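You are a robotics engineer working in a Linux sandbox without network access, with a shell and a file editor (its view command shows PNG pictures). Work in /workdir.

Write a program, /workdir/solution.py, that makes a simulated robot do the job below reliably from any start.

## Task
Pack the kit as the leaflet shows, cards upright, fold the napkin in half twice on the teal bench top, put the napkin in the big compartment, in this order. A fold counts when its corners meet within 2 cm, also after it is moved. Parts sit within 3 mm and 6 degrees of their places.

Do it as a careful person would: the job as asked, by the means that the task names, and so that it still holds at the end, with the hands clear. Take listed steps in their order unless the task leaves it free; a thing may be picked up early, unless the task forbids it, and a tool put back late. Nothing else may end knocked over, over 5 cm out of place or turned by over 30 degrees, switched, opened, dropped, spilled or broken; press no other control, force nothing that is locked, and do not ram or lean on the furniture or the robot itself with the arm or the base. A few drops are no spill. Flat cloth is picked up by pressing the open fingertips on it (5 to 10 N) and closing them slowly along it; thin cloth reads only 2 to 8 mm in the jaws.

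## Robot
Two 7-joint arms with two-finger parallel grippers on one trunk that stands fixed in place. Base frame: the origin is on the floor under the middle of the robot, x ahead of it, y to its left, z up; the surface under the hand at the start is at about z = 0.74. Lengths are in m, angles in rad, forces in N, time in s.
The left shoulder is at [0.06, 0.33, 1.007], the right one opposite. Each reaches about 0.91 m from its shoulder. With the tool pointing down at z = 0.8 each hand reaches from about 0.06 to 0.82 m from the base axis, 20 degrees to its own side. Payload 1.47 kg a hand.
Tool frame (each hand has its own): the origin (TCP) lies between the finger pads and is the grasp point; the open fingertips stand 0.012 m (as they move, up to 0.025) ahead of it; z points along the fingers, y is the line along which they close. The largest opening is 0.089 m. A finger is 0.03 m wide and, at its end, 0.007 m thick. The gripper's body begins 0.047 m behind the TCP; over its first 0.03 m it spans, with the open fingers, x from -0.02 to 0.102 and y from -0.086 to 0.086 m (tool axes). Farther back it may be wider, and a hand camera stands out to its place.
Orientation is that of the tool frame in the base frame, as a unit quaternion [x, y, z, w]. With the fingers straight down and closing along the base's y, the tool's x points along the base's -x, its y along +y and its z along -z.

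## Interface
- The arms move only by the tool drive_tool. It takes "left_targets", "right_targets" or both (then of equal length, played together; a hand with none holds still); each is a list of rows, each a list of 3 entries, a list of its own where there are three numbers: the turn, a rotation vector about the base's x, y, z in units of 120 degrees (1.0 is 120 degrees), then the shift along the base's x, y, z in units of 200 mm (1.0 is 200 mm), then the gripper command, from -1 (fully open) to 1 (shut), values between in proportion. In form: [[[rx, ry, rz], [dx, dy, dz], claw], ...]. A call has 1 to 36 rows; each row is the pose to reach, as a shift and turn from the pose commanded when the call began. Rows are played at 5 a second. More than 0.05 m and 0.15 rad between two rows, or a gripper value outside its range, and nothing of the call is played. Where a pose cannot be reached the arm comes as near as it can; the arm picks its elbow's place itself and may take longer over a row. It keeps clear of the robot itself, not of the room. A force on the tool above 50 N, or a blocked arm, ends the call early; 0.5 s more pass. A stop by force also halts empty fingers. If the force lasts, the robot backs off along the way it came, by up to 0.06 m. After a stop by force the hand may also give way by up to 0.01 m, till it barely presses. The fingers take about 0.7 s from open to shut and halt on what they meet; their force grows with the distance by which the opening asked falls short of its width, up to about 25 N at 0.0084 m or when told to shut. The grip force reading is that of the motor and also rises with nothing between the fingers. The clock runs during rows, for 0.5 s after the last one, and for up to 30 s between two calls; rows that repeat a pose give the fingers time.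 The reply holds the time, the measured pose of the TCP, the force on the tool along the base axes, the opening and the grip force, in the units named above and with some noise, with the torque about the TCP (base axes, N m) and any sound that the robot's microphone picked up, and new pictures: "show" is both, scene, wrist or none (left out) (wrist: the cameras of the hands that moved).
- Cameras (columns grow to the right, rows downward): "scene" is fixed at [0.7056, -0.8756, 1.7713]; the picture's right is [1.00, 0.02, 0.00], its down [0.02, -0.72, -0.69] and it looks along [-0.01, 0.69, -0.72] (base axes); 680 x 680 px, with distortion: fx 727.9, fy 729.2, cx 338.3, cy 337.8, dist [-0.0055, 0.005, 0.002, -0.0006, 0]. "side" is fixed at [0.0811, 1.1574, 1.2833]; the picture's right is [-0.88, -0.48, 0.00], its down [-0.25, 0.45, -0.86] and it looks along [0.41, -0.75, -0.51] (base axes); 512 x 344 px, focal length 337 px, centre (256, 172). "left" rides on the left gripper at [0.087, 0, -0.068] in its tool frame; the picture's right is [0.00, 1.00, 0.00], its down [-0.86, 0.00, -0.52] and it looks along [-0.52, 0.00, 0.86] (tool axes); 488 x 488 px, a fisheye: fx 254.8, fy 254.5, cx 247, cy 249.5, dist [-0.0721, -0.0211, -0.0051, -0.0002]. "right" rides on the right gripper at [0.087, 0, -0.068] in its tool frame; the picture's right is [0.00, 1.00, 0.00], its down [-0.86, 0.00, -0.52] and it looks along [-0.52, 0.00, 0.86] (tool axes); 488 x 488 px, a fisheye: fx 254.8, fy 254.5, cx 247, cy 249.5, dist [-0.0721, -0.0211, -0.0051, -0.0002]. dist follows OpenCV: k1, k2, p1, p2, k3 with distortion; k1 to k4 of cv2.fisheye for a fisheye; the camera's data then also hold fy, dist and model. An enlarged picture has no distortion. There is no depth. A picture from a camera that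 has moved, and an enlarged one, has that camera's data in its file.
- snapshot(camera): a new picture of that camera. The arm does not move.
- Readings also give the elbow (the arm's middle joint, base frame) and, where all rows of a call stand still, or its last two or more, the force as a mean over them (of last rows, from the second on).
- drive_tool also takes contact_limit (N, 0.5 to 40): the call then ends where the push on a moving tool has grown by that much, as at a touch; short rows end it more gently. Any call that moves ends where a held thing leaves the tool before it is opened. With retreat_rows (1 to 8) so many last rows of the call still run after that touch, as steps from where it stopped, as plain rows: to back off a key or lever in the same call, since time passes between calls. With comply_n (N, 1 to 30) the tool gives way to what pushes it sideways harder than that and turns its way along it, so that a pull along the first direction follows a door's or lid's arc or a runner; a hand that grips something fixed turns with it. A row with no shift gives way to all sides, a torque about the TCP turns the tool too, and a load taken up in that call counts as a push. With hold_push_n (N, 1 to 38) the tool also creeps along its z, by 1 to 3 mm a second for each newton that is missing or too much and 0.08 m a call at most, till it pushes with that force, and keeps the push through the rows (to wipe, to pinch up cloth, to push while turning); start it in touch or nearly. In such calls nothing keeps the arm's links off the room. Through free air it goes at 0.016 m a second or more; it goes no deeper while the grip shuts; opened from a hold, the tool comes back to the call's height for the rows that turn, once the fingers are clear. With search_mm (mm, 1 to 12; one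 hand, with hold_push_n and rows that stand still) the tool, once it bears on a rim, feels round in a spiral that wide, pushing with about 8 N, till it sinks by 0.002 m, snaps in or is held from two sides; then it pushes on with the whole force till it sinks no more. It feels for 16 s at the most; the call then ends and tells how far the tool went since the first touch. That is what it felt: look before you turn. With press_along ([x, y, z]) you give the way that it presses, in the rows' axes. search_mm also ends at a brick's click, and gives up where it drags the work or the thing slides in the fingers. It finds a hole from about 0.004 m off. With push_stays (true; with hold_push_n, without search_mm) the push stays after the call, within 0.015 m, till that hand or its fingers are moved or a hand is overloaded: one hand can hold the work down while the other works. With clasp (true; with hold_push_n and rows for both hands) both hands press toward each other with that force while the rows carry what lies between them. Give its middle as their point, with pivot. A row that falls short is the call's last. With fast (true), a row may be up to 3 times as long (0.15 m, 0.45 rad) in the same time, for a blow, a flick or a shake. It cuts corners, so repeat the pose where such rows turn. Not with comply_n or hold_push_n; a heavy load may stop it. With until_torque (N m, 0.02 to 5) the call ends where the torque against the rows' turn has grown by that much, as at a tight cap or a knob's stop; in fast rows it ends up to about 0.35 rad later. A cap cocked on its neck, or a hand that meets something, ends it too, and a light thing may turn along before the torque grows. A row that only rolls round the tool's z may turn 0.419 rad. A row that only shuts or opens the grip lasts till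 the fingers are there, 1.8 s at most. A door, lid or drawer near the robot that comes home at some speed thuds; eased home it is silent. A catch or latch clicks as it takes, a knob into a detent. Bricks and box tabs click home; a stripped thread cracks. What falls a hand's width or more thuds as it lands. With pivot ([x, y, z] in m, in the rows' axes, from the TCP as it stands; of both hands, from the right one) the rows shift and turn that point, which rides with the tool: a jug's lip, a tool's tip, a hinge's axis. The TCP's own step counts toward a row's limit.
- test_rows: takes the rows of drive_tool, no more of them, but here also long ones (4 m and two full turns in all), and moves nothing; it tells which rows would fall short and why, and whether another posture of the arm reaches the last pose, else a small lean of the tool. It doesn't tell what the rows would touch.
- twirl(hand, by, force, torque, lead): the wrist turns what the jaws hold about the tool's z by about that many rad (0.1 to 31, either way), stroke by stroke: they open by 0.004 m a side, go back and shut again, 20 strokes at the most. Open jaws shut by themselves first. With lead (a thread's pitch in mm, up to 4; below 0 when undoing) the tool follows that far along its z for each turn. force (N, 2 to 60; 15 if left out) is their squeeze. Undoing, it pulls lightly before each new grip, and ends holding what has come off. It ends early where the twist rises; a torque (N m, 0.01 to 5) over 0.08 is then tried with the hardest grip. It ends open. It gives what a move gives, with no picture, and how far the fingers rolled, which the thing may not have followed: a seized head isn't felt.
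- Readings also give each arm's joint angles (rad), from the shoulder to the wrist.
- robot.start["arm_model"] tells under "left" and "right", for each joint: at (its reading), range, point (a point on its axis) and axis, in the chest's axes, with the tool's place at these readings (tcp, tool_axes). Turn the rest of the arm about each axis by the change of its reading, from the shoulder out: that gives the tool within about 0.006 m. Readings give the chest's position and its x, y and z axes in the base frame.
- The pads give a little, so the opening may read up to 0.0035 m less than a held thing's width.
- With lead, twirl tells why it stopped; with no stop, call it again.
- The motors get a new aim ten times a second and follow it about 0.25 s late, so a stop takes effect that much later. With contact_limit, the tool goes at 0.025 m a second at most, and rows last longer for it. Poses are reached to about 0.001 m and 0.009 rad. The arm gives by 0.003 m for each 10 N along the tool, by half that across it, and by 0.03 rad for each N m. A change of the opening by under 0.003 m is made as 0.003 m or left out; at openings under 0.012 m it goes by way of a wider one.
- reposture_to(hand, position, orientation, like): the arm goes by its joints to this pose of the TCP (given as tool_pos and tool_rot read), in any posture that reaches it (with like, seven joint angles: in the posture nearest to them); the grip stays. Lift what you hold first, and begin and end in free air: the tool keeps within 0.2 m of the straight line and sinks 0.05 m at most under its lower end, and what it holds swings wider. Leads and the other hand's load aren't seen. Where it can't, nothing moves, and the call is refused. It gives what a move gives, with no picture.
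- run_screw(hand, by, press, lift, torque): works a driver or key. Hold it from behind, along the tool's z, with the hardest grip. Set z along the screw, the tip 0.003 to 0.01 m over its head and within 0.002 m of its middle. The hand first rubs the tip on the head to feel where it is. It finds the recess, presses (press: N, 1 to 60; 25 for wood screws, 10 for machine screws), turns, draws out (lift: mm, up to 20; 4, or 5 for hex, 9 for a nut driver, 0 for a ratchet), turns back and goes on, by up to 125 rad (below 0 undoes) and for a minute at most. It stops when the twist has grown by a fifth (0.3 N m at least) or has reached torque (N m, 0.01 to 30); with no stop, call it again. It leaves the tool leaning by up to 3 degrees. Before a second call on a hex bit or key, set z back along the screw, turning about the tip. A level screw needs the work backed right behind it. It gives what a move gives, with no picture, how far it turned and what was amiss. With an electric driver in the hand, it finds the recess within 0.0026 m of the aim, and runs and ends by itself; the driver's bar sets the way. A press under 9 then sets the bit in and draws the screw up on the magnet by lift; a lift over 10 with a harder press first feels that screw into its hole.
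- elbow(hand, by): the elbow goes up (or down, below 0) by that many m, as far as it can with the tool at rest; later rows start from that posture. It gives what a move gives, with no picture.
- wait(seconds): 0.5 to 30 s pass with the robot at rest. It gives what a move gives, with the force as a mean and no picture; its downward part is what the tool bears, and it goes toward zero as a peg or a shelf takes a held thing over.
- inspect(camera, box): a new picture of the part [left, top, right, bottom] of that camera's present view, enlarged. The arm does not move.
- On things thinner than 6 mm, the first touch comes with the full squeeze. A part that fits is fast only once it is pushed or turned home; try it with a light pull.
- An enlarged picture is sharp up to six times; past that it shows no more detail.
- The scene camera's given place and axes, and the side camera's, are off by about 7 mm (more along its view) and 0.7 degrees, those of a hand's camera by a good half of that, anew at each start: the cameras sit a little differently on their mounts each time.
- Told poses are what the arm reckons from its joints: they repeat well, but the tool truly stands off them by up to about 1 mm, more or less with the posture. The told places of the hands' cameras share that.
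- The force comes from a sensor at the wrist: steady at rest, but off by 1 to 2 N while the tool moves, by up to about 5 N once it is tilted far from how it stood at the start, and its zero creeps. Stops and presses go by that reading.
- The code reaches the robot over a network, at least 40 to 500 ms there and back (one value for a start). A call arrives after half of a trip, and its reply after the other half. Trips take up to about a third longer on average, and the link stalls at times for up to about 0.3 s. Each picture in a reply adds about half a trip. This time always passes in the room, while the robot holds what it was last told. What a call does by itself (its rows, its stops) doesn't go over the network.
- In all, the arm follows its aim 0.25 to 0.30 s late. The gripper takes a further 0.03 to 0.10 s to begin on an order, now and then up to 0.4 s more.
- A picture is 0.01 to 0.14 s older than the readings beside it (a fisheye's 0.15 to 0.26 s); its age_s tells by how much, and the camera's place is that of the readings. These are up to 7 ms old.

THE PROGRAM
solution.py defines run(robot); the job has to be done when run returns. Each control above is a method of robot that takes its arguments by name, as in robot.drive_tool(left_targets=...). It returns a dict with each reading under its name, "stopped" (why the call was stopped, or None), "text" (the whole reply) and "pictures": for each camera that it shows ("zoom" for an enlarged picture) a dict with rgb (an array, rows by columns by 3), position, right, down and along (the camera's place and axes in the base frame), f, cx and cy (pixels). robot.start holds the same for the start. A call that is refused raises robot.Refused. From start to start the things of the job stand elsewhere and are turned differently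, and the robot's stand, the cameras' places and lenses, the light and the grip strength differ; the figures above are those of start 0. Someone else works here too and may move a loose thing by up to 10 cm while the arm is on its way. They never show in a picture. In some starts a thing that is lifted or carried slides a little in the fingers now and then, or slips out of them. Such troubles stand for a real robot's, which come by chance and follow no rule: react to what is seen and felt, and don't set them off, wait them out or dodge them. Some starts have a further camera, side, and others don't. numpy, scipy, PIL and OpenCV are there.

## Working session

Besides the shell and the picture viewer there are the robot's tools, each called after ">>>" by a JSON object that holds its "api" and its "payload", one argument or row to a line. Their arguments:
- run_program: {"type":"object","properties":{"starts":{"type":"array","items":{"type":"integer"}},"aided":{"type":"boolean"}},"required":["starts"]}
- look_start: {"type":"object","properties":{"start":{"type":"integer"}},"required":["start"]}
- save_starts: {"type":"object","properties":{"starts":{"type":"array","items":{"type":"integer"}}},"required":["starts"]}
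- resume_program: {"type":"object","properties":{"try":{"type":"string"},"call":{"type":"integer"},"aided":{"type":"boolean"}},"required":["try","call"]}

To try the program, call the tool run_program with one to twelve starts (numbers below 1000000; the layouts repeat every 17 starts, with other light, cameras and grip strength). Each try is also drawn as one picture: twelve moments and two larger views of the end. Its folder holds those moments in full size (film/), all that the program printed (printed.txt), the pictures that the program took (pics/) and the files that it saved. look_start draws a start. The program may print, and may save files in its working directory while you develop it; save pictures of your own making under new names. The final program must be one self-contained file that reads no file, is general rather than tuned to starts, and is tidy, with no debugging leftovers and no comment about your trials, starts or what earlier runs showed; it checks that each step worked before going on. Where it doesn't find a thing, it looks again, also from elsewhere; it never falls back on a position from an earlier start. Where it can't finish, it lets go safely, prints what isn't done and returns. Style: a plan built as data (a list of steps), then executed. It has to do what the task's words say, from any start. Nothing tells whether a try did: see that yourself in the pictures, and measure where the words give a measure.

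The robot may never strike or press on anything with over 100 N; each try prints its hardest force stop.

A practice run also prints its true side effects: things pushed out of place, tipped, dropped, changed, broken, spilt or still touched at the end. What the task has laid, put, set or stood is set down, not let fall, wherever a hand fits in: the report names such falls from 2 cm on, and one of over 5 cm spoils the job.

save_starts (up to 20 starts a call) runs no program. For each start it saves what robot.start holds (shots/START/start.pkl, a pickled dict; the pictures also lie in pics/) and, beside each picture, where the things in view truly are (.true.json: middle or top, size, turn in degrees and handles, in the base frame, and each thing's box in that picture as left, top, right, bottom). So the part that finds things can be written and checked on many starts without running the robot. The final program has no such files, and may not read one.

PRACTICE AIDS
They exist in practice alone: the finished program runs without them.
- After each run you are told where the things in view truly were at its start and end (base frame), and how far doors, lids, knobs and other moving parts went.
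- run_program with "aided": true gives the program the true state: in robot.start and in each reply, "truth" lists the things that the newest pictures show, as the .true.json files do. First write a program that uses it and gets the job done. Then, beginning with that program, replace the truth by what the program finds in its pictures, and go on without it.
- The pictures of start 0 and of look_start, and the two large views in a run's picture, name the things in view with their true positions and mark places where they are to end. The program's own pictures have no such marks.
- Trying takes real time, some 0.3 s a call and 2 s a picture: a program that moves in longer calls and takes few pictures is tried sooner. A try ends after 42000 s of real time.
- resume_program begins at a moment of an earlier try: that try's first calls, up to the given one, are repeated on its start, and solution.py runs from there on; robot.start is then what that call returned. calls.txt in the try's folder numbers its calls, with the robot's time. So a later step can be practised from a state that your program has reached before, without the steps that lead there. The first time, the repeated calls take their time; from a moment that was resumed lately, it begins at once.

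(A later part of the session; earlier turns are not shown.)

```bash
cd /workdir; cat dev/p3_kit.py dev/p4_parts.py dev/p5_plan.py
```

```text
# ---------------------------------------------------------------- the kit

# Colours as ranges of redness, blueness and brightness relative to the bench top.
GREEN = ((0.0, 0.2), (-0.8, -0.38), (-0.1, 0.7))
YELLOW = ((0.38, 0.55), (-1.1, -0.55), (0.2, 0.8))
RED = ((0.85, 1.5), (-0.42, -0.12), (-0.35, 0.3))
BLACK = ((0.28, 0.4), (-0.05, 0.03), (-0.95, -0.25))
WHITE = ((0.22, 0.34), (-0.03, 0.04), (0.7, 1.1))
IVORY = ((0.27, 0.37), (-0.14, -0.07), (0.0, 0.9))
WOOD = ((0.4, 0.53), (-0.3, -0.19), (-0.15, 0.7))
GOLD = ((0.42, 0.58), (-0.92, -0.62), (-0.55, 0.35))
AMBER = ((0.56, 0.9), (-0.6, -0.14), (-0.8, 0.05))
FOREST = ((-0.16, 0.08), (-0.23, -0.14), (-0.95, 0.1))
PAPER = ((0.22, 0.37), (-0.14, 0.04), (0.0, 1.1))
WALNUT = ((0.4, 0.56), (-0.18, -0.07), (-0.8, -0.15))

# The box's frame: x runs toward the holes, y to the left, and z starts on the bench.
FLOOR, TRAY, RIM, LEDGE = 0.006, 0.0222, 0.036, 0.0175
BACK_ROW, FRONT_ROW, PITCH = 0.1442, 0.0883, 0.053
HOLES = ([(BACK_ROW, (1.5 - k) * PITCH, r) for k, r in enumerate((0.021, 0.021, 0.019, 0.0175))]
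         + [(FRONT_ROW, (1.5 - k) * PITCH, 0.016) for k in range(4)])
SLOT_LINE = -0.1729
SLOTS = ((0.0359, 0.0916, 0.004), (-0.0577, 0.0495, 0.005))     # middle, length, width
GUIDE_LINE = 0.0555
BAY = np.array([-0.055, 0.0, FLOOR])                            # the middle of the big compartment
RACK = 0.016                                                    # the height of the cards' racks on the bench
BOX_PATCHES = [(0.03, WOOD, (0.346, 0.236))]


def box_rows():
    far, near, half, wall = 0.18, -0.1656, 0.11775, 0.0075
    rows = [ring([x, y, TRAY], r, 1) for x, y, r in HOLES]
    for x, out in ((far, 1), (near, -1)):
        rows += [edge([x, -0.114, RIM], [x, 0.114, RIM], [out, 0, 0], -1, 0.006),
                 edge([x - out * wall, -0.105, RIM], [x - out * wall, 0.105, RIM], [-out, 0, 0], -1, 0.006)]
    for out in (-1, 1):
        rows += [edge([near + 0.004, out * half, z], [far - 0.004, out * half, z], [0, out, 0], sign, 0.006)
                 for z, sign in ((RIM, -1), (0, 0))]
        for y, length, width in SLOTS:
            x, end = SLOT_LINE + out * width / 2, y + out * length / 2
            rows += [edge([x, y - length / 2 + 0.002, LEDGE], [x, y + length / 2 - 0.002, LEDGE], [out, 0, 0], 1, 0.003),
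                     edge([SLOT_LINE - 0.001, end, LEDGE], [SLOT_LINE + 0.001, end, LEDGE], [0, out, 0], 1, 0.0006)]
    return np.vstack(rows)


BOX_ROWS = box_rows()


def box_outline(eye):
    """The box's edges that stand out from this place: its silhouette, holes and slots."""
    points, sight = BOX_ROWS[:, :3], eye.p - BOX_ROWS[:, :3]
    at_rim = points + sight * ((RIM - points[:, 2]) / sight[:, 2])[:, None]
    facing = (sight * BOX_ROWS[:, 6:9]).sum(1)
    rim = (points[:, 2] == RIM) & (facing < -0.005 * (BOX_ROWS[:, 7] == 0))
    foot = (points[:, 2] == 0) & (facing >= 0)
    hole = (points[:, 2] == TRAY) & (at_rim[:, 0] < 0.170) & (abs(at_rim[:, 1]) < 0.108)
    slot = (points[:, 2] == LEDGE) & (at_rim[:, 0] < -0.1675)
    return BOX_ROWS[rim | foot | hole | slot]


def finger_rows(width):
    """The edges of the fingers against the background, in the tool frame."""
    half, tip = width / 2, 0.0187
    rows = []
    for s in (-1, 1):
        rows += [edge([0.015, s * (half + 0.007), tip - 0.014], [0.015, s * (half + 0.007), tip - 0.001], [0, s, 0], 1, 0.0006),
                 edge([0.015, s * (half + 0.0026), tip], [0.015, s * (half + 0.0064), tip], [0, 0, 1], 1, 0.0002)]
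    return np.vstack(rows)


def flat(x):
    """A change of (x, y, yaw) as a nudge of a pose."""
    return [x[0], x[1], 0, 0, 0, x[2]]


def find_box(view, last=None):
    """The box's pose from one wide picture, or None; the search also starts from where it was last seen."""
    best, mask = (0.45, None), gripper_mask(view)
    blobs = Chart([view], (0.2, -0.55), (1.0, 0.45), 0.005).guesses(BOX_PATCHES, 2)
    guesses = [pose.nudged(flat([0, 0, yaw])).nudged(flat([-0.007, 0, 0])) for pose, _ in blobs for yaw in (0, np.pi)]
    for guess in guesses + [last] * bool(last):
        term = (view, mask, box_outline, lambda x: guess.nudged(flat(x)).inv() @ view.eye.nudged(x[3:]))
        x, met, count = fit([term], [0.01, 0.01, 0.05] + [0.003] * 6, (0.012, 0.008, 0.005, 0.003))
        if met > best[0] and count > 150:
            best = (met, guess.nudged(flat(x)))
    return best[1]


def solve_mount(views, finger_view, box):
    """The camera's offset from its told place, the box's pose, and how well both outlines were met."""
    def box_eye(k, view):
        return lambda x: box.nudged([*x[6:9], 0, 0, x[9]]).inv() @ view.told.nudged(x[:6] + x[10 + 6 * k:16 + 6 * k])

    spread = [0.005] * 3 + [0.007] * 3 + [0.01, 0.01, 0.0005, 0.03] + ([0.0003] * 3 + [0.0004] * 3) * len(views)
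    terms = [(view, gripper_mask(view), box_outline, box_eye(k, view)) for k, view in enumerate(views)]
    x, _, _ = fit(terms, spread, (0.009, 0.007, 0.005, 0.003, 0.002))
    rows, clear = finger_rows(finger_view.width), np.zeros(finger_view.rgb.shape[:2], np.uint8)
    mount = finger_view.tcp.inv() @ finger_view.told
    terms.append((finger_view, clear, lambda eye: rows, lambda x: mount.nudged(x[:6])))
    x, met, _ = fit(terms, spread, (0.003, 0.002, 0.0015, 0.001), x)
    fingers_met = fit([(finger_view, clear, lambda eye: rows, lambda _: mount.nudged(x[:6]))], [1], [0.001])[1]
    return x[:6], box.nudged([*x[6:8], 0, 0, 0, x[9]]), min(met, fingers_met)


# ---------------------------------------------------------------- the parts

class Part:
    """A part of the kit. Its frame starts under its foot, and seat is that frame's place in the box.

    The patches (height, colour, size) tell how it looks from above. The fingers reach down to one of
    the heights in depths, each with its cost. It sinks by socket into its seat, the last of that by
    drop on its own where the fingers cannot follow.
    """

    def __init__(self, name, seat, socket, depths, patches, drop=0.0):
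        self.name, self.seat, self.socket, self.patches = name, seat, socket, patches
        self.depths, self.drop = depths, drop
        self.pose, self.packed = None, False

    def grips(self):
        """The ways to hold it: (the tool's pose in its frame, the width held, how awkward that is)."""
        for depth, shallow in self.depths.items():
            for yaw, width, awkward in self.holds(depth):
                for tilt in rad(np.arange(0, 56, 5)):
                    corner = np.array([0.023 * np.sin(tilt) - 0.015 * np.cos(tilt), 0, -0.023 * np.cos(tilt) - 0.015 * np.sin(tilt)])
                    pose = upright(depth * UP, yaw) @ tool([-max(corner[0], 0), 0, -corner[2]], 0, tilt)
                    yield pose, width, awkward + shallow + ((tilt - rad(22)) / rad(20)) ** 2


class Round(Part):
    """A container, given by its profile (r, z in mm) and the heights at which its colour changes."""

    rest, turns, sole = 0.0, rad(np.arange(0, 360, 10)), np.zeros((1, 3))

    def __init__(self, name, hole, profile, bands, depths, patches, drop=0.0):
        super().__init__(name, Pose([*HOLES[hole][:2], FLOOR]), TRAY - FLOOR, depths, patches, drop)
        self.r, self.z = np.array(profile, float).T * MM
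        self.bands, self.height = np.array(bands) * MM, self.z[-1]
        levels = np.union1d(self.z, np.arange(0.01, self.height, 0.01))
        self.cloud = np.vstack([ring(z * UP, self.radius(z), count=16)[:, :3] for z in levels])

    def radius(self, z):
        return np.interp(z, self.z, self.r, -1, -1)

    def holds(self, depth):
        return [(0.0, 2 * self.radius(np.linspace(depth, self.height, 40)).max(), 0)]

    def outline(self, eye, sunk=0.0):
        """The rings and flank lines that stand out from this place."""
        levels = np.concatenate([self.z, self.bands])
        slopes = np.diff(self.r) / np.diff(self.z)
        below, above = (np.array([1e3, *slopes, -1e3])[np.searchsorted(self.z, levels + step)] for step in (-1e-6, 1e-6))
        rows = []
        for k, z in enumerate(levels):
            circle = ring(z * UP, self.radius(z), count=40)
            sight = eye.p - circle[:, :3]
            low, high = ((sight * circle[:, 6:9]).sum(1) > slope * sight[:, 2] for slope in (below[k], above[k]))
            rows.append(circle[low | high if k >= len(self.z) else (low != high) & (below[k] > above[k])])
        for k, slope in enumerate(slopes):
            share = (self.r[k] + slope * (eye.p[2] - self.z[k])) / (norm(eye.p[:2]) + 1e-9)
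            for side in (-1, 1) if abs(share) < 0.9 else ():
                out = heading(bearing(eye.p) + side * np.arccos(share))
                rows.append(edge(*[self.r[j] * out + self.z[j] * UP for j in (k, k + 1)], out, step=0.0025))
        rows = np.vstack(rows)
        rays = rows[:, None, :3] + unit(eye.p - rows[:, None, :3]) * np.arange(0.002, 0.11, 0.003)[:, None]
        return rows[(norm(rays[..., :2], axis=-1) > self.radius(rays[..., 2]) - 0.0003).all(1) & (rows[:, 2] >= sunk)]


class Flat(Part):
    """A card or board that stands in a rack, with its x along its length."""

    rest, turns = 0.004, (0.0, np.pi)

    def __init__(self, name, place, size, mouth, depths, patches):
        super().__init__(name, upright(place, np.pi / 2), mouth - place[2], depths, patches)
        self.length, self.thickness, self.height = np.array(size) * MM
        self.sole = np.array([[-0.5, 0, 0], [0.5, 0, 0]]) * self.length
        self.cloud = np.array([[x, y * self.thickness / 2, z] for y in (-1, 1)
                               for x in np.linspace(-0.5, 0.5, size[0] // 6) * self.length
                               for z in np.linspace(0, self.height, 5)])

    def holds(self, depth):
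        by_faces = [(yaw, self.thickness, 0) for yaw in (0, np.pi)]
        return by_faces + [(yaw, self.length, 1) for yaw in (-np.pi / 2, np.pi / 2) if self.length < 0.07]

    def outline(self, eye, sunk=0.0):
        """The edges between the faces that are seen from this place and those that are not."""
        half = np.array([self.length, self.thickness, self.height - sunk]) / 2
        middle, rows = (sunk + half[2]) * UP, []
        for axes in (np.roll(np.eye(3), k, 0) for k in range(3)):
            for one, other in (axes[1:] * [[a], [b]] for a in (-1, 1) for b in (-1, 1)):
                centre = middle + half * (one + other)
                if ((eye.p - centre) @ one > 0) != ((eye.p - centre) @ other > 0):
                    reach = half * axes[0] - 0.0005 * axes[0]
                    rows.append(edge(centre - reach, centre + reach, unit(one + other), step=np.clip(norm(reach) / 15, 0.0003, 0.004)))
        return np.vstack(rows)


def kit():
    """The parts in the leaflet's order."""
    def jar(name, hole, colour):
        return Round(name, hole, [(15, 0), (15, 48), (13, 53), (14.4, 54.5), (14.4, 65), (13.6, 66)], [29, 39.6],
                     {0.033: 0, 0.042: 1}, [(0.065, colour, [0.029])])

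    return [
        Flat('divider', (GUIDE_LINE, 0, FLOOR), (218, 6, 46), RIM, {0.02: 0},
             [(height, FOREST, [0.218, 0.008]) for height in (0.03, 0.046)]),
        Round('garlic bulb', 0, [(15, 0), (18, 5.5), (19.3, 9), (19.5, 19.5), (17, 27.5), (10, 36), (4, 42), (3, 52)], [],
              {0.011: 0, 0.016: 4}, [(0.022, IVORY, [0.037])], drop=0.0105),
        Round('salt pot', 1, [(20, 0), (20, 56.5), (19, 58)], [25, 41.8, 50], {0.026: 0, 0.034: 1}, [(0.057, WHITE, [0.04])]),
        Round('vinegar bottle', 2, [(18, 0), (18, 66), (14, 77), (8.2, 85), (7.7, 96), (9, 97), (9, 107)], [29, 55],
              {0.088: 0}, [(0.105, GOLD, [0.018]), (0.072, AMBER, [0.034])]),
        Round('tamper', 3, [(16.5, 0), (16.5, 31.5), (9, 42), (8.4, 69), (11, 83), (6, 90)], [],
              {0.062: 0}, [(0.084, WOOD, [0.021]), (0.025, WOOD, [0.033])]),
        jar('dill jar', 4, GREEN), jar('mustard jar', 5, YELLOW), jar('chilli jar', 6, RED), jar('peppercorn jar', 7, BLACK),
        Flat('gift card', (SLOT_LINE, SLOTS[0][0], 0.004), (90, 3, 58), RACK, {0.035: 0},
             [(height, PAPER, [0.09, 0.006]) for height in (0.03, 0.055)]),
        Flat('price ticket', (SLOT_LINE, SLOTS[1][0], 0.004), (48, 4, 50), RACK, {0.0345: 0},
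             [(0.015, WALNUT, [0.06, 0.032]), (0.048, BLACK, [0.048, 0.006])])]


def locate(part, views, pose, reaches, others=(), sunk=None, lean=0.0):
    """Lays the outline of a standing part onto the pictures; gives its pose and the share that was met."""
    sunk = sunk or (RACK - part.rest if part.rest else 0.0)
    terms = []
    for view in views:
        nearer = [other.pose(other.cloud) for other in others if norm(other.pose.p - view.eye.p) < norm(pose.p - view.eye.p)]
        terms.append((view, cover(view, nearer, gripper_mask(view)), lambda eye: part.outline(eye, sunk),
                      lambda x, view=view: pose.nudged(x).inv() @ view.eye))
    x, met, count = fit(terms, np.array([0.01, 0.01, 0, lean, 0, 0.1 if part.rest else 0]) + 1e-6, reaches)
    return pose.nudged(x), met * (count > 12)


def locate_near(part, views, pose, reaches, others=(), lean=0.0):
    """The same, tried again from starts that are turned and shifted."""
    best = locate(part, views, pose, reaches, others, lean=lean)
    for step in np.array([[0, 0, 0.1], [0, 0.004, 0], [0.005, 0, 0]])[0 if part.rest else 1:]:
        middle = best[0]
        for k in (-1, 1, -2, 2, -3, 3):
            if best[1] < (0.98 if part.rest else 0.8):
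                found = locate(part, views, middle.nudged(flat(k * step)), reaches, others, lean=lean)
                best = found if found[1] > best[1] + 0.02 else best
    return best


def spot_parts(parts, views, box):
    """Finds the parts on the bench: by their colours first, then by their outlines. Gives those not found."""
    chart = Chart(views, (0.2, box.p[1] - 0.56), (1.02, box.p[1] + 0.12))
    x, y, _ = np.moveaxis(box.inv()(chart.grid), -1, 0)
    beside = (abs(x) > 0.19) | (abs(y) > 0.13)
    guesses = []
    for part in parts:
        for pose, colour in chart.guesses(part.patches, 3, beside):
            if colour > 0.1:
                pose, met = locate(part, views, pose + part.rest * UP, (0.005, 0.003, 0.002))
                guesses.append((colour + met, met, part, pose))
    missing, taken = list(parts), []
    for score, met, part, pose in sorted(guesses, key=lambda guess: -guess[0]):
        if part in missing and met > 0.35 and all(norm(pose.p - other) > 0.025 for other in taken):
            part.pose = locate_near(part, views, pose, (0.004, 0.003, 0.002))[0]
            missing.remove(part)
            taken.append(pose.p)
    spot_parts.guesses = guesses
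    return missing


# ---------------------------------------------------------------- choosing a grasp

def box_cloud():
    """Points on the box's walls and guide posts."""
    lines = []
    for x0, x1, y, z in ((-0.166, 0.18, 0.118, RIM), (-0.1578, 0.1722, 0.11, RIM), (-0.1578, 0.1722, 0.11, 0.028)):
        loop = np.array([[x0, -y, z], [x1, -y, z], [x1, y, z], [x0, y, z]])
        lines += [edge(a, b, UP)[:, :3] for a, b in zip(loop, np.roll(loop, 1, 0))]
    return np.vstack(lines + [corners([0.047, -0.1045, RIM], [0.064, 0.1045, RIM])])


BOX_CLOUD = box_cloud()


class Room:
    """What a hand has to keep clear of: the bench, the box and points on the things about."""

    def __init__(self, box, points):
        self.box, self.points = box, points

    def near(self, pose):
        return Room(self.box, self.points[norm(self.points - pose.p, axis=1) < 0.22])

    def ground(self, points):
        """The height of the bench, the box's floor or its tray under each point."""
        x, y, _ = np.moveaxis(self.box.inv()(points), -1, 0)
        return BENCH + ((abs(x - 0.007) < 0.17) & (abs(y) < 0.115)) * np.where(x > GUIDE_LINE + 0.003, TRAY, FLOOR)

    def gaps(self, pose, width, opening):
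        """How far a hand is from the things and from the ground, while its fingers move between two widths."""
        inner, outer, tip = width / 2, opening / 2, max(fingertip(width), fingertip(opening))
        low, high = np.array([[[-0.015, inner, tip - 0.04], [0.015, outer + 0.007, tip]],
                              [[-0.009, inner, tip - 0.05], [0.009, outer + 0.015, tip - 0.01]],
                              [[-0.018, inner, -0.06], [0.018, outer + 0.04, tip - 0.037]],
                              [[-0.02, 0, -0.077], [0.102, 0.05, -0.047]],
                              [[-0.045, 0, -0.3], [0.11, 0.075, -0.077]]]).transpose(1, 0, 2)
        local = pose.inv()(self.points)[:, None]
        local[..., 1] = abs(local[..., 1])
        hull = pose(np.where(corners([0, 0, 0], [1, 1, 1])[:, None], high, low * [1, 0, 1] - high * [0, 1, 0]).reshape(-1, 3))
        return (norm(np.maximum(0, np.maximum(low - local, local - high)), axis=-1).min(initial=1.0),
                (hull[:, 2] - self.ground(hull)).min())


class Stance:
    """One way for a hand to stand at a part, with its cost."""

    def __init__(self, hand, pose, grip, width, play, room):
        self.hand, self.pose, self.tool, self.width = hand, pose, pose @ grip, width
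        self.opening = max(width + 2 * play, 0.013)
        self.cost = np.inf
        swing, spare = hand.arm.swing(self.tool), hand.arm.spare(self.tool + 0.06 * UP)
        if abs(swing) < rad(115) and spare > 0.008:
            gap, above = room.gaps(self.tool, width, self.opening)
            if gap > 0.4 * play and above > 0:
                self.cost = (swing / rad(50)) ** 2 + 8 * max(0, 1 - gap / (2 * play)) ** 2 + 4 * max(0, 1 - spare / 0.03) ** 2

    @cached_property
    def strain(self):
        """The further cost of a posture with the wrist nearly straight, or folded close to the trunk."""
        joints = self.hand.arm.posture(self.tool)
        if joints is None or self.tool([0, 0, -0.25])[0] < 0.2:
            return np.inf
        return 30 * max(0, 0.3 - joints[5]) + 8 * max(0, joints[3] - 2.3)


def choose(hands, part, goal, room):
    """The best pair of stances, with one grip, to take the part where it is and to set it at the goal."""
    def stances(hand, pose, grip, width, play):
        near = room.near(pose)
        every = [Stance(hand, pose @ upright(0 * UP, yaw), grip, width, play, near) for yaw in part.turns]
        return sorted((stance for stance in every if stance.cost < np.inf), key=lambda stance: stance.cost)[:8]

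    options = []
    for hand in hands:
        for grip, width, awkward in part.grips():
            takes = stances(hand, part.pose, grip, width, 0.004)
            sets = stances(hand, goal, grip, width, 0.0018) if takes else []
            options += [(awkward + take.cost + put.cost + (hand.side > 0), take, put) for take in takes for put in sets]
    best, least = None, np.inf
    for cost, take, put in sorted(options, key=lambda option: option[0]):
        if cost < least and cost + take.strain < least and cost + take.strain + put.strain < least:
            best, least = (take, put), cost + take.strain + put.strain
    choose.cost = least
    return best
```

```bash
cd /workdir; cat dev/p6_pack.py; cat dev/pk.py dev/k1.py
```

```text
# ---------------------------------------------------------------- packing

class Hold:
    """A part in the fingers, with its pose in the tool frame.

    Later changes are measured against how it looked when it was gripped, so that errors of its model drop out.
    A card between the pads shows only its edge, so it is felt rather than looked at.
    """

    def __init__(self, hand, part):
        self.hand, self.part, self.width, self.pose = hand, part, hand.width, hand.pose.inv() @ part.pose
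        self.edge_on = self.width < 0.01
        if self.edge_on:
            square = turn(np.cross(self.pose.R[:, 1], [0, np.sign(self.pose.R[1, 1]), 0]))
            self.pose = Pose(self.pose.p * [1, 0, 1], square @ self.pose.R)
        else:
            view = self.look()
            self.pose = view.tcp.inv() @ locate(part, [view], part.pose, (0.002, 0.001, 0.0007), lean=0.01 * bool(part.rest))[0]
            self.seen, self.clear = self.match(view, self.pose, (0.001, 0.0005, 0.003), (0.001, 0.0007))

    @property
    def place(self):
        return self.hand.pose @ self.pose

    def keep(self, stopped):
        """Passes on why a move stopped, unless the part is gone."""
        if 'left the tool' in (stopped or '') or self.hand.width < 0.5 * self.width:
            raise Slipped(f'the {self.part.name} slipped out of the fingers')
        return stopped

    def move(self, *places, **options):
        return self.keep(self.hand.move(*[place @ self.pose.inv() for place in places], **options))

    def sink(self, level, limit):
        """Lowers the part's foot toward a height till it meets so much force; gives the height it is at."""
        self.move(self.place.at_height(level), pace=0.006, contact_limit=limit)
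        return self.place.p[2]

    def look(self):
        points = self.pose(self.part.cloud)
        return self.hand.look(self.hand.pose(points[points[:, 0] > -0.06]), pad=10)

    def match(self, view, start, freedom, reaches):
        """Fits the outline, free by so much to sink, to shift level and to turn between the pads."""
        def moved(x):
            return Pose(x[0] * down + x[1] * np.cross([0, 1, 0], down) + [0, x[2], 0], turn([x[3], x[4], x[5]])) @ start

        def outline(eye):
            rows = self.part.outline(eye)
            return rows[rows[:, 2] > RACK] if self.part.rest else rows

        down, eye = -view.tcp.R[2], view.tcp.inv() @ view.eye
        spread = [*freedom[:2], 0.0005, 0.001, freedom[2], 0.001]
        x, met, count = fit([(view, gripper_mask(view), outline, lambda x: moved(x).inv() @ eye)], spread, reaches)
        return moved(x), met * (count > 12)

    def check(self, view=None):
        """Looks whether the part has slid or turned in the fingers; tells if it was made out."""
        view = view or self.look()
        down = -view.tcp.R[2]
        tries = [self.match(view, self.seen + drop * down, (0.01, 0.0001, 0.001), (0.002, 0.001, 0.0007))
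                 for drop in (0, 0.004, 0.008, 0.013)]
        seen, met = max(tries, key=lambda found: found[1])
        self.how = 'sunk', round(met, 2)
        if met < self.clear - 0.12:
            tries = [self.match(view, Pose(drop * down, turn([0, pitch, 0])) @ self.seen, (0.01, 0.01, 0.2), (0.004, 0.002, 0.001, 0.0007))
                     for drop in (0, 0.006, 0.012) for pitch in (0, -0.08, 0.08, -0.16, 0.16)]
            seen, met = max([(seen, met + 0.1)] + tries, key=lambda found: found[1])
            self.how += ('free', round(max(t[1] for t in tries), 2))
        if met > 0.4:
            self.pose, self.seen = seen @ self.seen.inv() @ self.pose, seen
        return met > 0.4


class Packer:
    """Keeps track of the box and the parts, and sets the parts into their seats."""

    def __init__(self, rig):
        self.rig, self.box = rig, None
        self.parts = {part.name: part for part in kit()}

    def others(self, part=None):
        return [other for other in self.parts.values() if other is not part and other.pose]

    def room(self, part):
        return Room(self.box, np.vstack([self.box(BOX_CLOUD)] + [other.pose(other.cloud) for other in self.others(part)]))

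    def place_box(self, box):
        self.box = box
        for part in self.parts.values():
            if part.packed:
                part.pose = box @ part.seat

    def seek_box(self, hand):
        for x, y in ((0.58, 0.1 * hand.side), (0.6, -0.1 * hand.side), (0.45, 0), (0.7, 0.2 * hand.side)):
            hand.go(viewpoint([x, y, BENCH], -0.3 * hand.side, rad(20), 0.45), hold=2)
            box = find_box(hand.look())
            if box:
                return self.place_box(box)
        raise Trouble('the box is not to be seen')

    def calibrate(self, name):
        """Works out how the hand's camera really sits, from views of the box and of the fingers."""
        hand = getattr(self.rig, name)
        self.rig.other(hand).park()
        for _ in range(3):
            self.seek_box(hand)
            views, azimuth = [], hand.arm.azimuth(self.box.p)
            for yaw, tilt, distance, x in ((0, 31, 0.36, -0.04), (-45, 15, 0.3, -0.05), (45, 15, 0.3, -0.05),
                                           (0, 45, 0.3, 0.08), (0, 20, 0.22, -0.02)):
                hand.move(viewpoint(self.box([x, 0, 0.02]), azimuth + rad(yaw), rad(tilt), distance), hold=2)
                views.append(hand.look(self.box(BOX_CLOUD)))
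            hand.grip(0.06)
            fingers = hand.look(hand.pose(corners([-0.015, -0.04, -0.01], [0.015, 0.04, 0.025])))
            hand.grip(OPEN)
            fix, box, met = solve_mount(views, fingers, self.box)
            say(name, 'cal', fix * 1000, met)
            if met > 0.5:
                hand.fix = fix
                return self.place_box(box)
        raise Trouble(f'the {name} camera cannot be calibrated')

    def survey(self):
        """Looks over the bench beside the box till every part still to be packed is found."""
        hand, views = self.rig.right, []
        self.rig.left.park()
        hand.grip(OPEN)
        for spots in SURVEYS:
            for x, y, yaw, tilt in spots:
                hand.go(hand.arm.eased(overhead([x, self.box.p[1] + y, BENCH], rad(yaw), 0.33, rad(tilt))), hold=3)
                views.append(hand.look())
            missing = spot_parts([part for part in self.parts.values() if not part.packed], views, self.box)
            say('survey', [part.name for part in missing])
            if not missing:
                return
        raise Trouble('not found: ' + ', '.join(part.name for part in missing))

    def approach(self, part, take):
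        """Takes the hand over the part and looks at it closely; tells if it stands as expected."""
        hand, expected = take.hand, part.pose
        self.rig.other(hand).park()
        hand.grip(take.opening + 0.03)
        stations, views = [take.tool + 0.06 * UP], []
        if take.width < 0.01:
            aside = part.pose.R[:, 1] * np.sign(part.pose.R[:, 1] @ (hand.arm.shoulder - part.pose.p))
            stations.insert(0, hand.arm.eased((take.tool + 0.12 * aside).at_height(CRUISE)))
        for station in stations:
            stopped = hand.go(station, hold=3)
            views.append(hand.look(part.pose(part.cloud), pad=14))
        pose, met = locate_near(part, views, part.pose, (0.004, 0.003, 0.002, 0.001, 0.0007), self.others(part), 0.01 * bool(part.rest))
        say(' pre', stopped, (expected.inv() @ pose).p * 1000, np.degrees(wrap(pose.yaw - expected.yaw)), met)
        if met < 0.5:
            self.survey()
            return False
        part.pose = pose
        return expected.gap(pose)[0] < 0.005 and expected.gap(pose)[1] < 0.1

    def take(self, part, take, grip):
        """Grips the part; gives the hold, or None."""
        hand = take.hand
        hand.grip(take.opening)
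        stopped = hand.move(grip + 0.03 * UP, grip, pace=0.02, contact_limit=4)
        if not stopped:
            hand.grip(0)
            if abs(hand.width - take.width) < 0.003:
                hold = Hold(hand, part)
                say(' grip', hand.width - take.width, ((hand.pose @ hold.pose).p - part.pose.p) * 1000, hold.edge_on or hold.clear)
                if hold.edge_on or hold.clear > 0.4:
                    return hold
        say(' NO GRIP', stopped, hand.width)
        hand.grip(take.opening)
        hand.move(hand.pose + 0.06 * UP, pace=0.02)
        return None

    def carry(self, hold, goal):
        """Takes the part over its goal, just high enough to pass over what stands in between."""
        hand, start, points = hold.hand, hold.place, self.room(hold.part).points
        way = (goal.p - start.p)[:2]
        shares = np.clip((points[:, :2] - start.p[:2]) @ way / (way @ way + 1e-9), 0, 1)
        aside = norm(points[:, :2] - start.p[:2] - shares[:, None] * way, axis=1) - norm(hold.part.cloud[:, :2], axis=1).max()
        foot = max(BENCH + 0.06, points[aside < 0.03, 2].max(initial=0) + 0.02, points[aside < 0.15, 2].max(initial=0) - 0.025)
        hold.move(start.at_height(max(start.p[2], min(foot, start.p[2] + 0.02))), pace=0.012)
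        stations = hand.route(goal @ hold.pose.inv(), foot + hand.pose.p[2] - hold.place.p[2])
        hold.keep(hand.travel(stations, 0.035))
        hold.keep(hand.move(stations[-1], hold=1))

    def sight_box(self, hold, seat):
        """Takes the box's pose anew as this hand sees it over the seat, and follows the box if it has been moved."""
        for _ in range(3):
            view = hold.hand.look(self.box(seat(corners([-0.1, -0.1, 0.016], [0.1, 0.1, 0.016]))))
            lumps = [other.pose(other.cloud) for other in self.others(hold.part)] + [hold.place(hold.part.cloud)]
            hidden = cv2.dilate(cover(view, lumps, gripper_mask(view)), np.ones((5, 5)))
            x, met, count = fit([(view, hidden, box_outline, lambda x: self.box.nudged(x).inv() @ view.eye)],
                                [0.003, 0.003, 0.001, 0.0005, 0.0005, 0.02], (0.005, 0.003, 0.002, 0.001, 0.0007))
            say(' box', x * 1000, met, count)
            if met > 0.5 and count > 12:
                self.place_box(self.box.nudged(flat(x[[0, 1, 5]])))
                return
            hold.keep(hold.hand.move(hold.hand.arm.eased(hold.hand.pose + 0.15 * UP), hold=2))
            self.place_box(find_box(hold.hand.look(), self.box) or self.box)
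            self.carry(hold, self.box @ seat)
        raise Trouble('the box is not to be made out')

    def tamp(self, hold, seat):
        """Presses a card's edge on the box's near wall, which sets it level in the fingers and tells how low it hangs."""
        wall = self.box @ Pose([-0.1617, seat.p[1], RIM], seat.R)
        self.carry(hold, wall)
        level = hold.sink(wall.p[2] - 0.004, 12)
        say(' tamp', (level - wall.p[2]) * 1000)
        hold.pose = hold.hand.pose.inv() @ hold.place.at_height(wall.p[2])
        self.carry(hold, self.box @ seat)

    def lower(self, hold, goal):
        """Lowers the part into its seat, circling under a light push if it meets the edge; tells if it went in."""
        hand, part, floor = hold.hand, hold.part, goal.p[2]
        mouth, target = part.socket - part.drop, floor - 0.004 * (not part.drop)
        for k in range(4):
            stopped = hold.move(goal + (mouth + 0.012 - 0.0015 * k) * UP, pace=0.015, hold=1, contact_limit=4)
            if stopped or abs((goal.inv() @ hold.place)(part.sole) - part.sole)[:, :2].max() < 0.0005:
                break
        heights = [hold.sink(target, 2) - floor]
        for radius in (0.0012, 0.0012, 0.0018, 0.0024):
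            if heights[-1] > 0.55 * mouth:
                middle = (goal @ hold.pose.inv()).at_height(hand.pose.p[2])
                circle = [middle + radius * heading(goal.yaw + k * np.pi / 4) for k in range(2, 11)]
                hold.keep(hand.play(circle + [middle], hold_push_n=2 if mouth > 0.02 else 3, press_along=[0, 0, -1]))
                heights.append(hold.place.p[2] - floor)
        if 0.001 < heights[-1] < mouth - 0.002:
            heights.append(hold.sink(target, 7) - floor)
        say(' lower', k, np.array(heights) * 1000, (goal.inv() @ hold.place).p[:2] * 1000)
        if heights[-1] < 0.0045 or heights[0] - heights[-1] > max(mouth - 0.003, 0.008):
            if hold.edge_on or not part.rest or hold.check() and norm((goal.inv() @ hold.place).p[:2]) < 0.004:
                return True
        hold.move(hold.place.at_height(floor + mouth + 0.025), pace=0.01)
        return False

    def insert(self, hold, seat):
        for attempt in range(5):
            before = hold.pose
            if not hold.edge_on:
                ok = hold.check()
                say(' held', ok, (hold.pose.p - before.p) @ hold.hand.pose.R.T * 1000, turn_of(hold.pose.R @ before.R.T) * 1000, hold.how[1:])
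            elif attempt:
                self.tamp(hold, seat)
            self.sight_box(hold, seat)
            probe(self, hold.part, hold.hand, hold.pose)
            if self.lower(hold, self.box @ seat):
                return
        raise Trouble(f'the {hold.part.name} does not go into its seat')

    def sits(self, hand, part):
        """Tells if the part stands where it was set: a card by a touch on its top, a container by a look."""
        if part.rest:
            top = part.pose(part.height * UP)
            yaw = hand.arm.azimuth(top) + wrap(part.pose.yaw - hand.arm.azimuth(top), np.pi)
            tap = hand.arm.eased(tips_at(top, yaw, 0.0, 0))
            hand.grip(0)
            hand.move(tap + 0.025 * UP)
            touched = hand.move(tap + -0.007 * UP, pace=0.006, contact_limit=5)
            excess = hand.pose(corners([-0.015, 0, fingertip(0)], [0.015, 0, fingertip(0)]))[:, 2].min() - top[2]
            hand.move(hand.pose + 0.03 * UP)
            say(' tap', bool(touched), excess * 1000)
            return bool(touched) and abs(excess) < 0.003
        view = hand.look(part.pose(part.cloud), pad=10)
        seen, met = locate(part, [view], part.pose, (0.003, 0.002, 0.001), self.others(part), part.socket)
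        say(' sits', (part.pose.inv() @ seen).p * 1000, met)
        return met > 0.4 and seen.gap(part.pose)[0] < 0.004

    def plan(self, part):
        """The stances to take the part to its seat, or else to stand it in the big compartment for another grip."""
        for goal in [part.seat + part.drop * UP] + [Pose(BAY)] * (not part.rest):
            pair = choose(self.rig.hands, part, self.box @ goal, self.room(part))
            if pair:
                return *pair, goal.p[0] != BAY[0]
        raise Trouble(f'no hand can take the {part.name} to its seat')

    def pack(self, name):
        part = self.parts[name]
        for _ in range(6):
            take, put, final = self.plan(part)
            hand, grip, seat = take.hand, take.pose.inv() @ take.tool, self.box.inv() @ put.pose
            say(name, hand.name, np.degrees(np.arccos(-take.tool.R[2, 2])), choose.cost, final)
            part.pose = take.pose
            hold = self.approach(part, take) and self.take(part, take, part.pose @ grip)
            if not hold:
                continue
            self.carry(hold, self.box @ seat)
            if final:
                self.insert(hold, seat)
            else:
                hold.sink(put.pose.p[2] - 0.004, 3)
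            hand.grip(put.opening)
            hand.move(hand.pose + 0.06 * UP, pace=0.02, hold=1)
            part.pose, part.packed = self.box @ seat + -part.drop * final * UP, final
            if final:
                if not self.sits(hand, part):
                    print('NOT SITTING', name)
                return
        raise Trouble(f'the {name} cannot be packed')


# Where the camera stands to look over the parts: x, y from the box, yaw and tilt in degrees.
SURVEYS = (((0.36, -0.27, 0, 10), (0.52, -0.36, 0, 17), (0.64, -0.2, 0, 23), (0.79, -0.3, 0, 31)),
           ((0.72, -0.42, -20, 25), (0.8, -0.14, 20, 33), (0.45, -0.15, 40, 12), (0.33, -0.42, -30, 8)))
TN={'divider':'box divider','garlic bulb':'garlic bulb','salt pot':'salt pot','vinegar bottle':'vinegar bottle','tamper':'wooden tamper','dill jar':'dill seed jar','mustard jar':'mustard seed jar','chilli jar':'chilli flake jar','peppercorn jar':'peppercorn jar','gift card':'gift card','price ticket':'kit price ticket'}
SAID = []
def say(*a):
    f = lambda v: f'{v:.4f}' if isinstance(v, float) and 0 < abs(v) < 0.01 else f'{v:.2f}' if isinstance(v, float) else np.array2string(v, precision=1, floatmode='fixed', separator=',').replace(' ', '') if isinstance(v, np.ndarray) else str(v)
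    SAID.append(f'{len(LOG):3d} ' + ' '.join(map(f, a))); open('said.txt', 'w').write('\n'.join(SAID) + '\n')
def probe(pk, part, hand, held):
    LOG[-1]['held'] = (held.p, held.R); LOG[-1]['part'] = part.name
    r = pk.rig.reading
    if 'truth' in r and TN[part.name] in things(r):
        t = things(r)[TN[part.name]]; c = (hand.pose @ held)([0, 0, part.height / 2])
        say('  true-believed', (np.array(t['centre']) - c) * 1000, 'tilt', t['tilt'])

def aftermath(pk):
    rig = pk.rig; rig.note(rig.robot.wait(seconds=2))
    for h in rig.hands: h.look()
    r = rig.note(rig.robot.snapshot(camera='scene')); LOG.append(dict(rgb=r['pictures']['scene']['rgb'], tag='scene'))
def run(robot):
    rig = Rig(robot); pk = Packer(rig)
    try:
        for h in rig.hands: h.reposture(h.rest)
        pk.calibrate('left'); pk.calibrate('right'); pk.survey()
        for n in pk.parts: pk.pack(n)
        for h in rig.hands: h.park()
    except Trouble as e: print('TROUBLE', e); aftermath(pk)
    finally: dump()
```

```bash
cd /workdir; cat dev/p2_edges.py; cat dev/dbg.py dev/cal.py dev/nx.py dev/e6.py dev/mkresume.py; cat b.sh; ls runs | tail -12
```

```text
# ---------------------------------------------------------------- fitting outlines to pictures

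def edge(a, b, outward, sign=0, step=0.004):
    """Rows of point, tangent, outward direction and sign (+1: brighter outward, 0: either)."""
    a, b = np.array(a, float), np.array(b, float)
    count = max(2, int(norm(b - a) / step))
    points = a + (b - a) * ((np.arange(count) + 0.5) / count)[:, None]
    return np.hstack([points, np.tile([*unit(b - a), *outward, sign], (count, 1))])


def ring(centre, radius, sign=0, count=28):
    angles = (np.arange(count) + 0.3) * 2 * np.pi / count
    out = np.stack([np.cos(angles), np.sin(angles), 0 * angles], 1)
    return np.hstack([centre + radius * out, np.cross(UP, out), out, np.full((count, 1), sign)])


def gripper_mask(view):
    """The pixels that the hand's own fingers and body may cover."""
    half = view.width / 2
    tip = fingertip(view.width) + 0.0015
    lumps = [corners([-0.04, -0.05, -0.09], [0.022, 0.05, -0.042])]
    for side in (-1, 1):
        lumps += [corners([-0.0165, half - 0.001, tip - 0.04], [0.0165, half + 0.0082, tip]) * [1, side, 1],
                  corners([-0.012, half, tip - 0.05], [0.012, half + 0.014, tip - 0.018]) * [1, side, 1],
                  corners([-0.02, half - 0.002, -0.06], [0.02, half + 0.03, tip - 0.036]) * [1, side, 1]]
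    return cover(view, [view.tcp(lump) for lump in lumps])


def fingertip(width):
    """How far the fingertips stand ahead of the TCP."""
    return np.sqrt(0.055 ** 2 - (width / 2 - 0.01) ** 2) - 0.031


def tips_at(point, yaw, tilt, width):
    """The tool pose that has the fingertips just on this point."""
    pose = tool(point, yaw, tilt)
    return pose + (0.015 * abs(np.sin(tilt)) * UP - fingertip(width) * pose.R[:, 2])


def cover(view, lumps, mask=None):
    """Marks the pixels covered by convex lumps, each given by its corners."""
    mask = np.zeros(view.rgb.shape[:2], np.uint8) if mask is None else mask
    for lump in lumps:
        lump = np.vstack([lump, (lump + np.roll(lump, 1, 0)) / 2, (lump + np.roll(lump, 2, 0)) / 2])
        ahead = (lump - view.eye.p) @ view.eye.R[:, 2] > 0.01
        if ahead.sum() > 2:
            pixels = np.clip(view.project(lump[ahead]), -4000, 4000)
            cv2.fillConvexPoly(mask, cv2.convexHull(pixels.round().astype(np.int32)), 1)
    return mask


def across(view, rows, eye, mask):
    """The rows of an outline that can be seen, with their pixels, normals and pixels per metre."""
    pixels = view.project(rows[:, :3], eye)
    along = unit(view.project(rows[:, :3] + 1e-4 * rows[:, 3:6], eye) - pixels)
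    normals = along[:, ::-1] * [-1, 1]
    outward = ((view.project(rows[:, :3] + 1e-4 * rows[:, 6:9], eye) - pixels) * normals).sum(1)
    normals *= np.where(outward < 0, -1, 1)[:, None]
    seen = view.inside(pixels, 5) & (sample(mask, pixels) == 0) & ((rows[:, :3] - eye.p) @ eye.R[:, 2] > 0.02)
    scale = view.f[0] / np.median(norm(rows[:, :3] - eye.p, axis=1)) if len(rows) else 1.0
    return rows[seen], pixels[seen], normals[seen], scale


def contrast(change, signs):
    """The strength of an edge from the change of colour over it."""
    either = norm(change, axis=-1) / np.sqrt(3)
    return np.where(signs == 0, either, signs * change.mean(-1))


def trace(view, rows, eye, mask, reach):
    """Looks for the picture's edge within reach (m) of each point of the outline."""
    rows, pixels, normals, scale = across(view, rows, eye, mask)
    reach = max(reach * scale, 2.5)
    step = max(0.5, reach / 16)
    image = cv2.GaussianBlur(view.rgb.astype(np.float32), (0, 0), max(0.7, step))
    offsets = np.arange(-int(reach / step) - 2, int(reach / step) + 3) * step
    line = pixels[:, None] + normals[:, None] * offsets[:, None]
    sideways = 1.5 * normals[:, None, ::-1] * [-1, 1]
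    colours = sum(sample(image, line + k * sideways) for k in (-1, 0, 1)) / 3
    change = (colours[:, 3:] - colours[:, :-3]) * 120 / (colours[:, 3:] + colours[:, :-3] + 60).mean(-1, keepdims=True)
    strength = contrast(change, rows[:, 9:10])
    offsets = (offsets[3:] + offsets[:-3]) / 2
    peaks = strength[:, 1:-1] * (strength[:, 1:-1] >= np.maximum(strength[:, :-2], strength[:, 2:]))
    best = (np.sqrt(np.maximum(peaks, 0)) * np.exp(-(offsets[1:-1] / reach) ** 2)).argmax(1) + 1
    a, b, c = (strength[np.arange(len(best)), best + k] for k in (-1, 0, 1))
    shift = offsets[best] + step * np.clip((a - c) / np.minimum(2 * (a - 2 * b + c), -1e-6), -1, 1)
    weight = np.clip((b - 2.5) / 5, 0, 1) * (b >= np.maximum(a, c))
    return rows[:, :3], pixels + normals * shift[:, None], normals, weight, scale


def fit(terms, spread, reaches, start=None):
    """Finds the small changes x that lay outlines onto the edges in pictures.

    A term is (view, mask, outline, eye): eye(x) is the camera's pose in the outline's frame, and
    outline(eye) the rows to look for. spread tells how far each entry of x may be from zero.
    Returns x, the share of the outlines that was met, and how many points were in view.
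    """
    spread = np.array(spread, float)
    x = np.zeros(len(spread)) if start is None else np.array(start, float)
    for reach in reaches:
        marks = [trace(view, outline(eye(x)), eye(x), mask, reach) for view, mask, outline, eye in terms]
        weights = np.concatenate([mark[3] for mark in marks])
        scales = np.concatenate([np.full(len(mark[3]), mark[4]) for mark in marks])
        if len(weights) < 8:
            return x, 0.0, len(weights)

        def misses(x):
            return np.concatenate([((view.project(mark[0], eye(x)) - mark[1]) * mark[2]).sum(1)
                                   for (view, _, _, eye), mark in zip(terms, marks)])

        miss = misses(x)
        J = np.stack([(misses(x + 1e-5 * e) - miss) / 1e-5 for e in np.eye(len(x))], 1)
        change = np.zeros(len(x))
        for softness in (1, 0.5, 0.25, 0.25):
            w = weights / (1 + ((miss + J @ change) / np.maximum(0.6, softness * reach * scales)) ** 2) ** 2
            change = -np.linalg.solve(J.T @ (J * w[:, None]) + np.diag(spread ** -2), J.T @ (w * miss) + x / spread ** 2)
        x = x + change
    met = (weights > 0.2) & (abs(miss + J @ change) < np.maximum(1.0, 0.0005 * scales))
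    return x, met.mean(), len(met)


# ---------------------------------------------------------------- colours

def tones(view):
    """Each pixel's redness, blueness and brightness in logarithms, relative to the bench top."""
    logs = np.log(cv2.GaussianBlur(view.rgb.astype(np.float32), (0, 0), 0.7) + 10)
    tone = np.dstack([logs[..., 0] - logs[..., 1], logs[..., 2] - logs[..., 1], logs.mean(2)])
    spots = tone[::4, ::4].reshape(-1, 3)
    teal = spots[(spots[:, 0] < -0.2) & (spots[:, 1] > -0.22)]
    return tone - (np.median(teal, 0) if len(teal) > 50 else np.median(spots, 0))


def likeness(tone, colour):
    """From 0 to 1, how well the tones agree with a colour given as ranges."""
    low, high = np.array(colour).T
    return np.exp(-((np.maximum(0, np.maximum(low - tone, tone - high)) / [0.07, 0.07, 0.14]) ** 2).sum(-1))


class Chart:
    """What several views show over a part of the bench, as maps at chosen heights."""

    def __init__(self, views, low, high, cell=0.003):
        self.cell = cell
        xs, ys = (np.arange(low[k], high[k], cell) for k in (0, 1))
        self.grid = np.stack([*np.meshgrid(xs, ys, indexing='ij'), np.full((len(xs), len(ys)), BENCH)], -1)
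        self.views = [(view, tones(view), gripper_mask(view)) for view in views]
        self.layers = {}

    def seen(self, height):
        """For each view, the tones of the cells at this height and which cells it shows."""
        if height not in self.layers:
            self.layers[height] = []
            for view, tone, mask in self.views:
                pixels = view.project(self.grid + height * UP)
                seen = view.inside(pixels) & (sample(mask, pixels) == 0)
                self.layers[height].append((sample(tone, pixels), seen))
        return self.layers[height]

    def layer(self, height, colour):
        """How much the views agree that each cell at this height has the colour."""
        votes = sum(likeness(tone, colour) * seen for tone, seen in self.seen(height))
        count = sum(seen for _, seen in self.seen(height))
        return ((votes / np.maximum(count, 1.15)) ** 2).astype(np.float32)

    def stencil(self, size, yaw):
        """Averages over a disc (one size) or rectangle (two), less a band round it."""
        reach = int((norm(size) / 2 + 0.02) / self.cell)
        spots = np.stack(np.meshgrid(*[np.arange(-reach, reach + 1) * self.cell] * 2, indexing='ij'), -1)
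        if len(size) == 1:
            beyond = norm(spots, axis=-1) - size[0] / 2
        else:
            beyond = (abs(spots @ turn([0, 0, yaw])[:2, :2]) - np.array(size) / 2).max(-1)
        inner = np.clip(0.5 - beyond / self.cell, 0, 1)
        band = (beyond > 0.003) & (beyond < 0.013)
        return (inner / inner.sum() - band / band.sum()).astype(np.float32)

    def guesses(self, patches, count, allowed=None):
        """The likeliest poses of a thing with these patches (height, colour, size), with their scores."""
        yaws = [0.0] if len(patches[0][2]) == 1 else rad(np.arange(-90, 90, 3))
        maps = [self.layer(height, colour) for height, colour, _ in patches]
        scores = np.array([sum(cv2.filter2D(layer, -1, self.stencil(patch[2], yaw), borderType=cv2.BORDER_CONSTANT)
                               for layer, patch in zip(maps, patches)) / len(maps) for yaw in yaws])
        best = scores.max(0) * (1 if allowed is None else allowed)
        found = []
        for _ in range(count):
            cell = np.unravel_index(best.argmax(), best.shape)
            found.append((upright(self.grid[cell], yaws[scores[:, cell[0], cell[1]].argmax()]), float(best[cell])))
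            best[norm(self.grid - self.grid[cell], axis=-1) < 0.02] = -1
        return found


# ---- dev only
import pickle
LOG = []
TAG = ['']
_look = Hand.look
def look(self, *a, **k):
    v = _look(self, *a, **k)
    import sys
    LOG.append(dict(rgb=v.rgb, tag=TAG[0] or sys._getframe(1).f_code.co_name, hand=self.name, told=(v.told.p, v.told.R), tcp=(v.tcp.p, v.tcp.R), f=v.f, c=v.c, model=v.model, k=v.k,
                    width=v.width, fix=self.fix.copy(), truth=self.rig.reading.get('truth'), joints=self.read('joint angles'), meas=(self.pose.p, self.pose.R), clock=self.rig.reading.get('clock')))
    return v
Hand.look = look
def dump(): pickle.dump(LOG, open('log.pkl', 'wb'))
def things(r): return {t['name']: t for t in (r['truth']['things'] if isinstance(r['truth'], dict) else r['truth'])}
np.set_printoptions(precision=4, suppress=True, linewidth=160)
def calib(h):
    h.go(viewpoint([0.58, 0.15 * h.side, BENCH], -0.3 * h.side, rad(20), 0.45), hold=2); box = find_box(h.look())
    az = h.arm.azimuth(box.p); V = []
    for yaw, tilt, dist, du in ((0, 31, .36, -.04), (-45, 15, .3, -0.05), (45, 15, .3, -0.05), (0, 45, .3, 0.08), (0, 20, .22, -0.02)):
        h.move(viewpoint(box([du, 0, 0.02]), az + rad(yaw), rad(tilt), dist), hold=2); V.append(h.look(box(corners([-.18, -.12, .02], [.18, .12, .03]))))
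    h.grip(0.06); v = h.look(h.pose(corners([-.015, -.04, -.01], [.015, .04, .025])))
    h.fix, box, met = solve_mount(V, v, box); print("fix", (h.fix * 1000).round(3).tolist(), "box", box.p.round(4).tolist(), round(box.yaw, 4))
    h.go(h.rest); del LOG[-7:]; return box
def shot(rig, cam='scene', tag=None):
    try: r = rig.note(rig.robot.snapshot(camera=cam)); LOG.append(dict(rgb=r['pictures'][cam]['rgb'], tag=tag or cam))
    except rig.robot.Refused: pass
def own(rig, tag):
    if 'truth' in rig.reading and 'napkin' in things(rig.reading):
        t = things(rig.reading)['napkin']; print(tag, (np.array(t['own_corners']) * 1000).round().astype(int).tolist(), t['lies_open'])
def probe(rig, tag):
    if tag == 'hang': shot(rig, 'side', tag)
    own(rig, tag)
def say(*a): print(*a)
def C(rig): return np.array(things(rig.reading)['napkin']['own_corners'])
def rel(rig, tag, along, across=None):
    """corner offsets from c0 in (along, across); order c0 c1 c2 c3"""
    c = C(rig); across = np.cross(UP, along) if across is None else across
    d = c - c[0]; pairs = [norm(c[i] - c[j]) for i in range(4) for j in range(i)]
    print(f'{tag:8s} along', (d @ along * 1000).round(), 'across', (d @ across * 1000).round(), 'max', round(max(pairs) * 1000), things(rig.reading)['napkin']['lies_open'], round(rig.reading['clock']))
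def strip_state(rig, tag):
    c = C(rig); a = unit((c[0] + c[3] - c[1] - c[2]) * [1, 1, 0]); b = np.cross(UP, a)
    offs = [c[3] - c[0], c[2] - c[1]]
    print(f'{tag:8s} lower-top (along, across): A', (np.array([offs[0] @ a, offs[0] @ b]) * 1000).round(1), 'B', (np.array([offs[1] @ a, offs[1] @ b]) * 1000).round(1), 'len', round(norm(c[0] - c[1]) * 1000), round(norm(c[3] - c[2]) * 1000))
    return a, b, offs
def probe(rig, tag, hands, way):
    if tag == 'hang': shot(rig, 'side', tag); shot(rig, 'scene', tag)
    c = C(rig); along = -UP if tag == 'hang' else -way; across = np.cross(UP, -way)
    if norm(c[0] - c[1]) > 0.2:
        print(f'{tag:8s} lower-top (along, across): A', (np.array([-(c[3] - c[0]) @ across, (c[3] - c[0]) @ along]) * 1000).round(), 'B', (np.array([-(c[2] - c[1]) @ across, (c[2] - c[1]) @ along]) * 1000).round())
    else: rel(rig, tag, along, across)
def rectify(v, f, w, h, cell=0.0005, z=0.002):
    xs = np.arange(-w / 2, w / 2, cell); ys = np.arange(h / 2, -h / 2, -cell)
    return sample(v.rgb, v.project(f(np.stack([*np.meshgrid(xs, ys), np.full((len(ys), len(xs)), z)], -1))))
def snap(rig, cloth, angle, w=0.38, h=0.22):
    LOG.append(dict(rgb=rectify(rig.left.look(cloth.outline), cloth.facing(angle), w, h), tag='rect'))

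def napkin_steps(rig, box, cloth, steps):
    for step in steps:
        cloth = step(rig, box, cloth)
        if step is fold_first: strip_state(rig, 'fold 1'); snap(rig, cloth, rad(30))
        if step is fold_second: rel(rig, 'fold 2', cloth.facing(rad(30)).R[:, 0]); snap(rig, cloth, rad(30), 0.22, 0.22)
        if step is stow_napkin:
            rig.left.grip(OPEN); rig.left.go(rig.left.arm.eased(overhead(box(BAY), -0.4, 0.3)), hold=3)
            LOG.append(dict(rgb=rectify(rig.left.look(box(BAY + corners([-.11, -.11, 0], [.11, .11, .03]))), box @ Pose(BAY), 0.24, 0.24), tag='rect')); rel(rig, 'stowed', box.R[:, 0])
        if cloth: print(step.__name__, (cloth.sides(rad(30)) * 1000).round().ravel(), round(rig.reading['clock']))
def run(robot):
    rig = Rig(robot); L, R = rig.left, rig.right
    for k in rig.hands: k.reposture(k.rest)
    box = calib(L)
    try: napkin_steps(rig, box, see_napkin(rig, box([0, 0.36, 0])), (draw_napkin_near, fold_first, fold_second, stow_napkin))
    finally: dump()
# writes dev/res.py: what a resumed dev run needs from the start reply (arm model, camera data)
import sys, pickle, numpy as np
s = pickle.load(open(f'/workdir/shots/{sys.argv[1]}/start.pkl', 'rb'))
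def plain(x):
    if isinstance(x, dict): return {k: plain(v) for k, v in x.items() if k not in ('rgb', 'text')}
    return x.tolist() if isinstance(x, np.ndarray) else x
s = plain(s); s['pictures'] = {k: dict(s['pictures'][k], rgb=None) for k in ('left', 'right')}
open('/workdir/dev/res.py', 'w').write(f'''
START0 = {s!r}
def resumed(robot):
    now = dict(robot.start); robot.start = START0; rig = Rig(robot); rig.note(now)
    for h in rig.hands:
        h.lens.rgb = np.zeros((488, 488, 3), np.uint8); h.claw = claw_for(h.width) if h.width > 0.012 else 1.0
    return rig
''')
#!/bin/bash
# dev build: parts + debug hooks + experiment files
cd /workdir; cat dev/p[0-9]_*.py dev/dbg.py "$@" > solution.py; python3 -m py_compile solution.py
037_start0
037_start13
037_start6
037_start8
038_start0
038_start14
038_start15
038_start16
039_start0
040_start0
041_start0
041_start6
```

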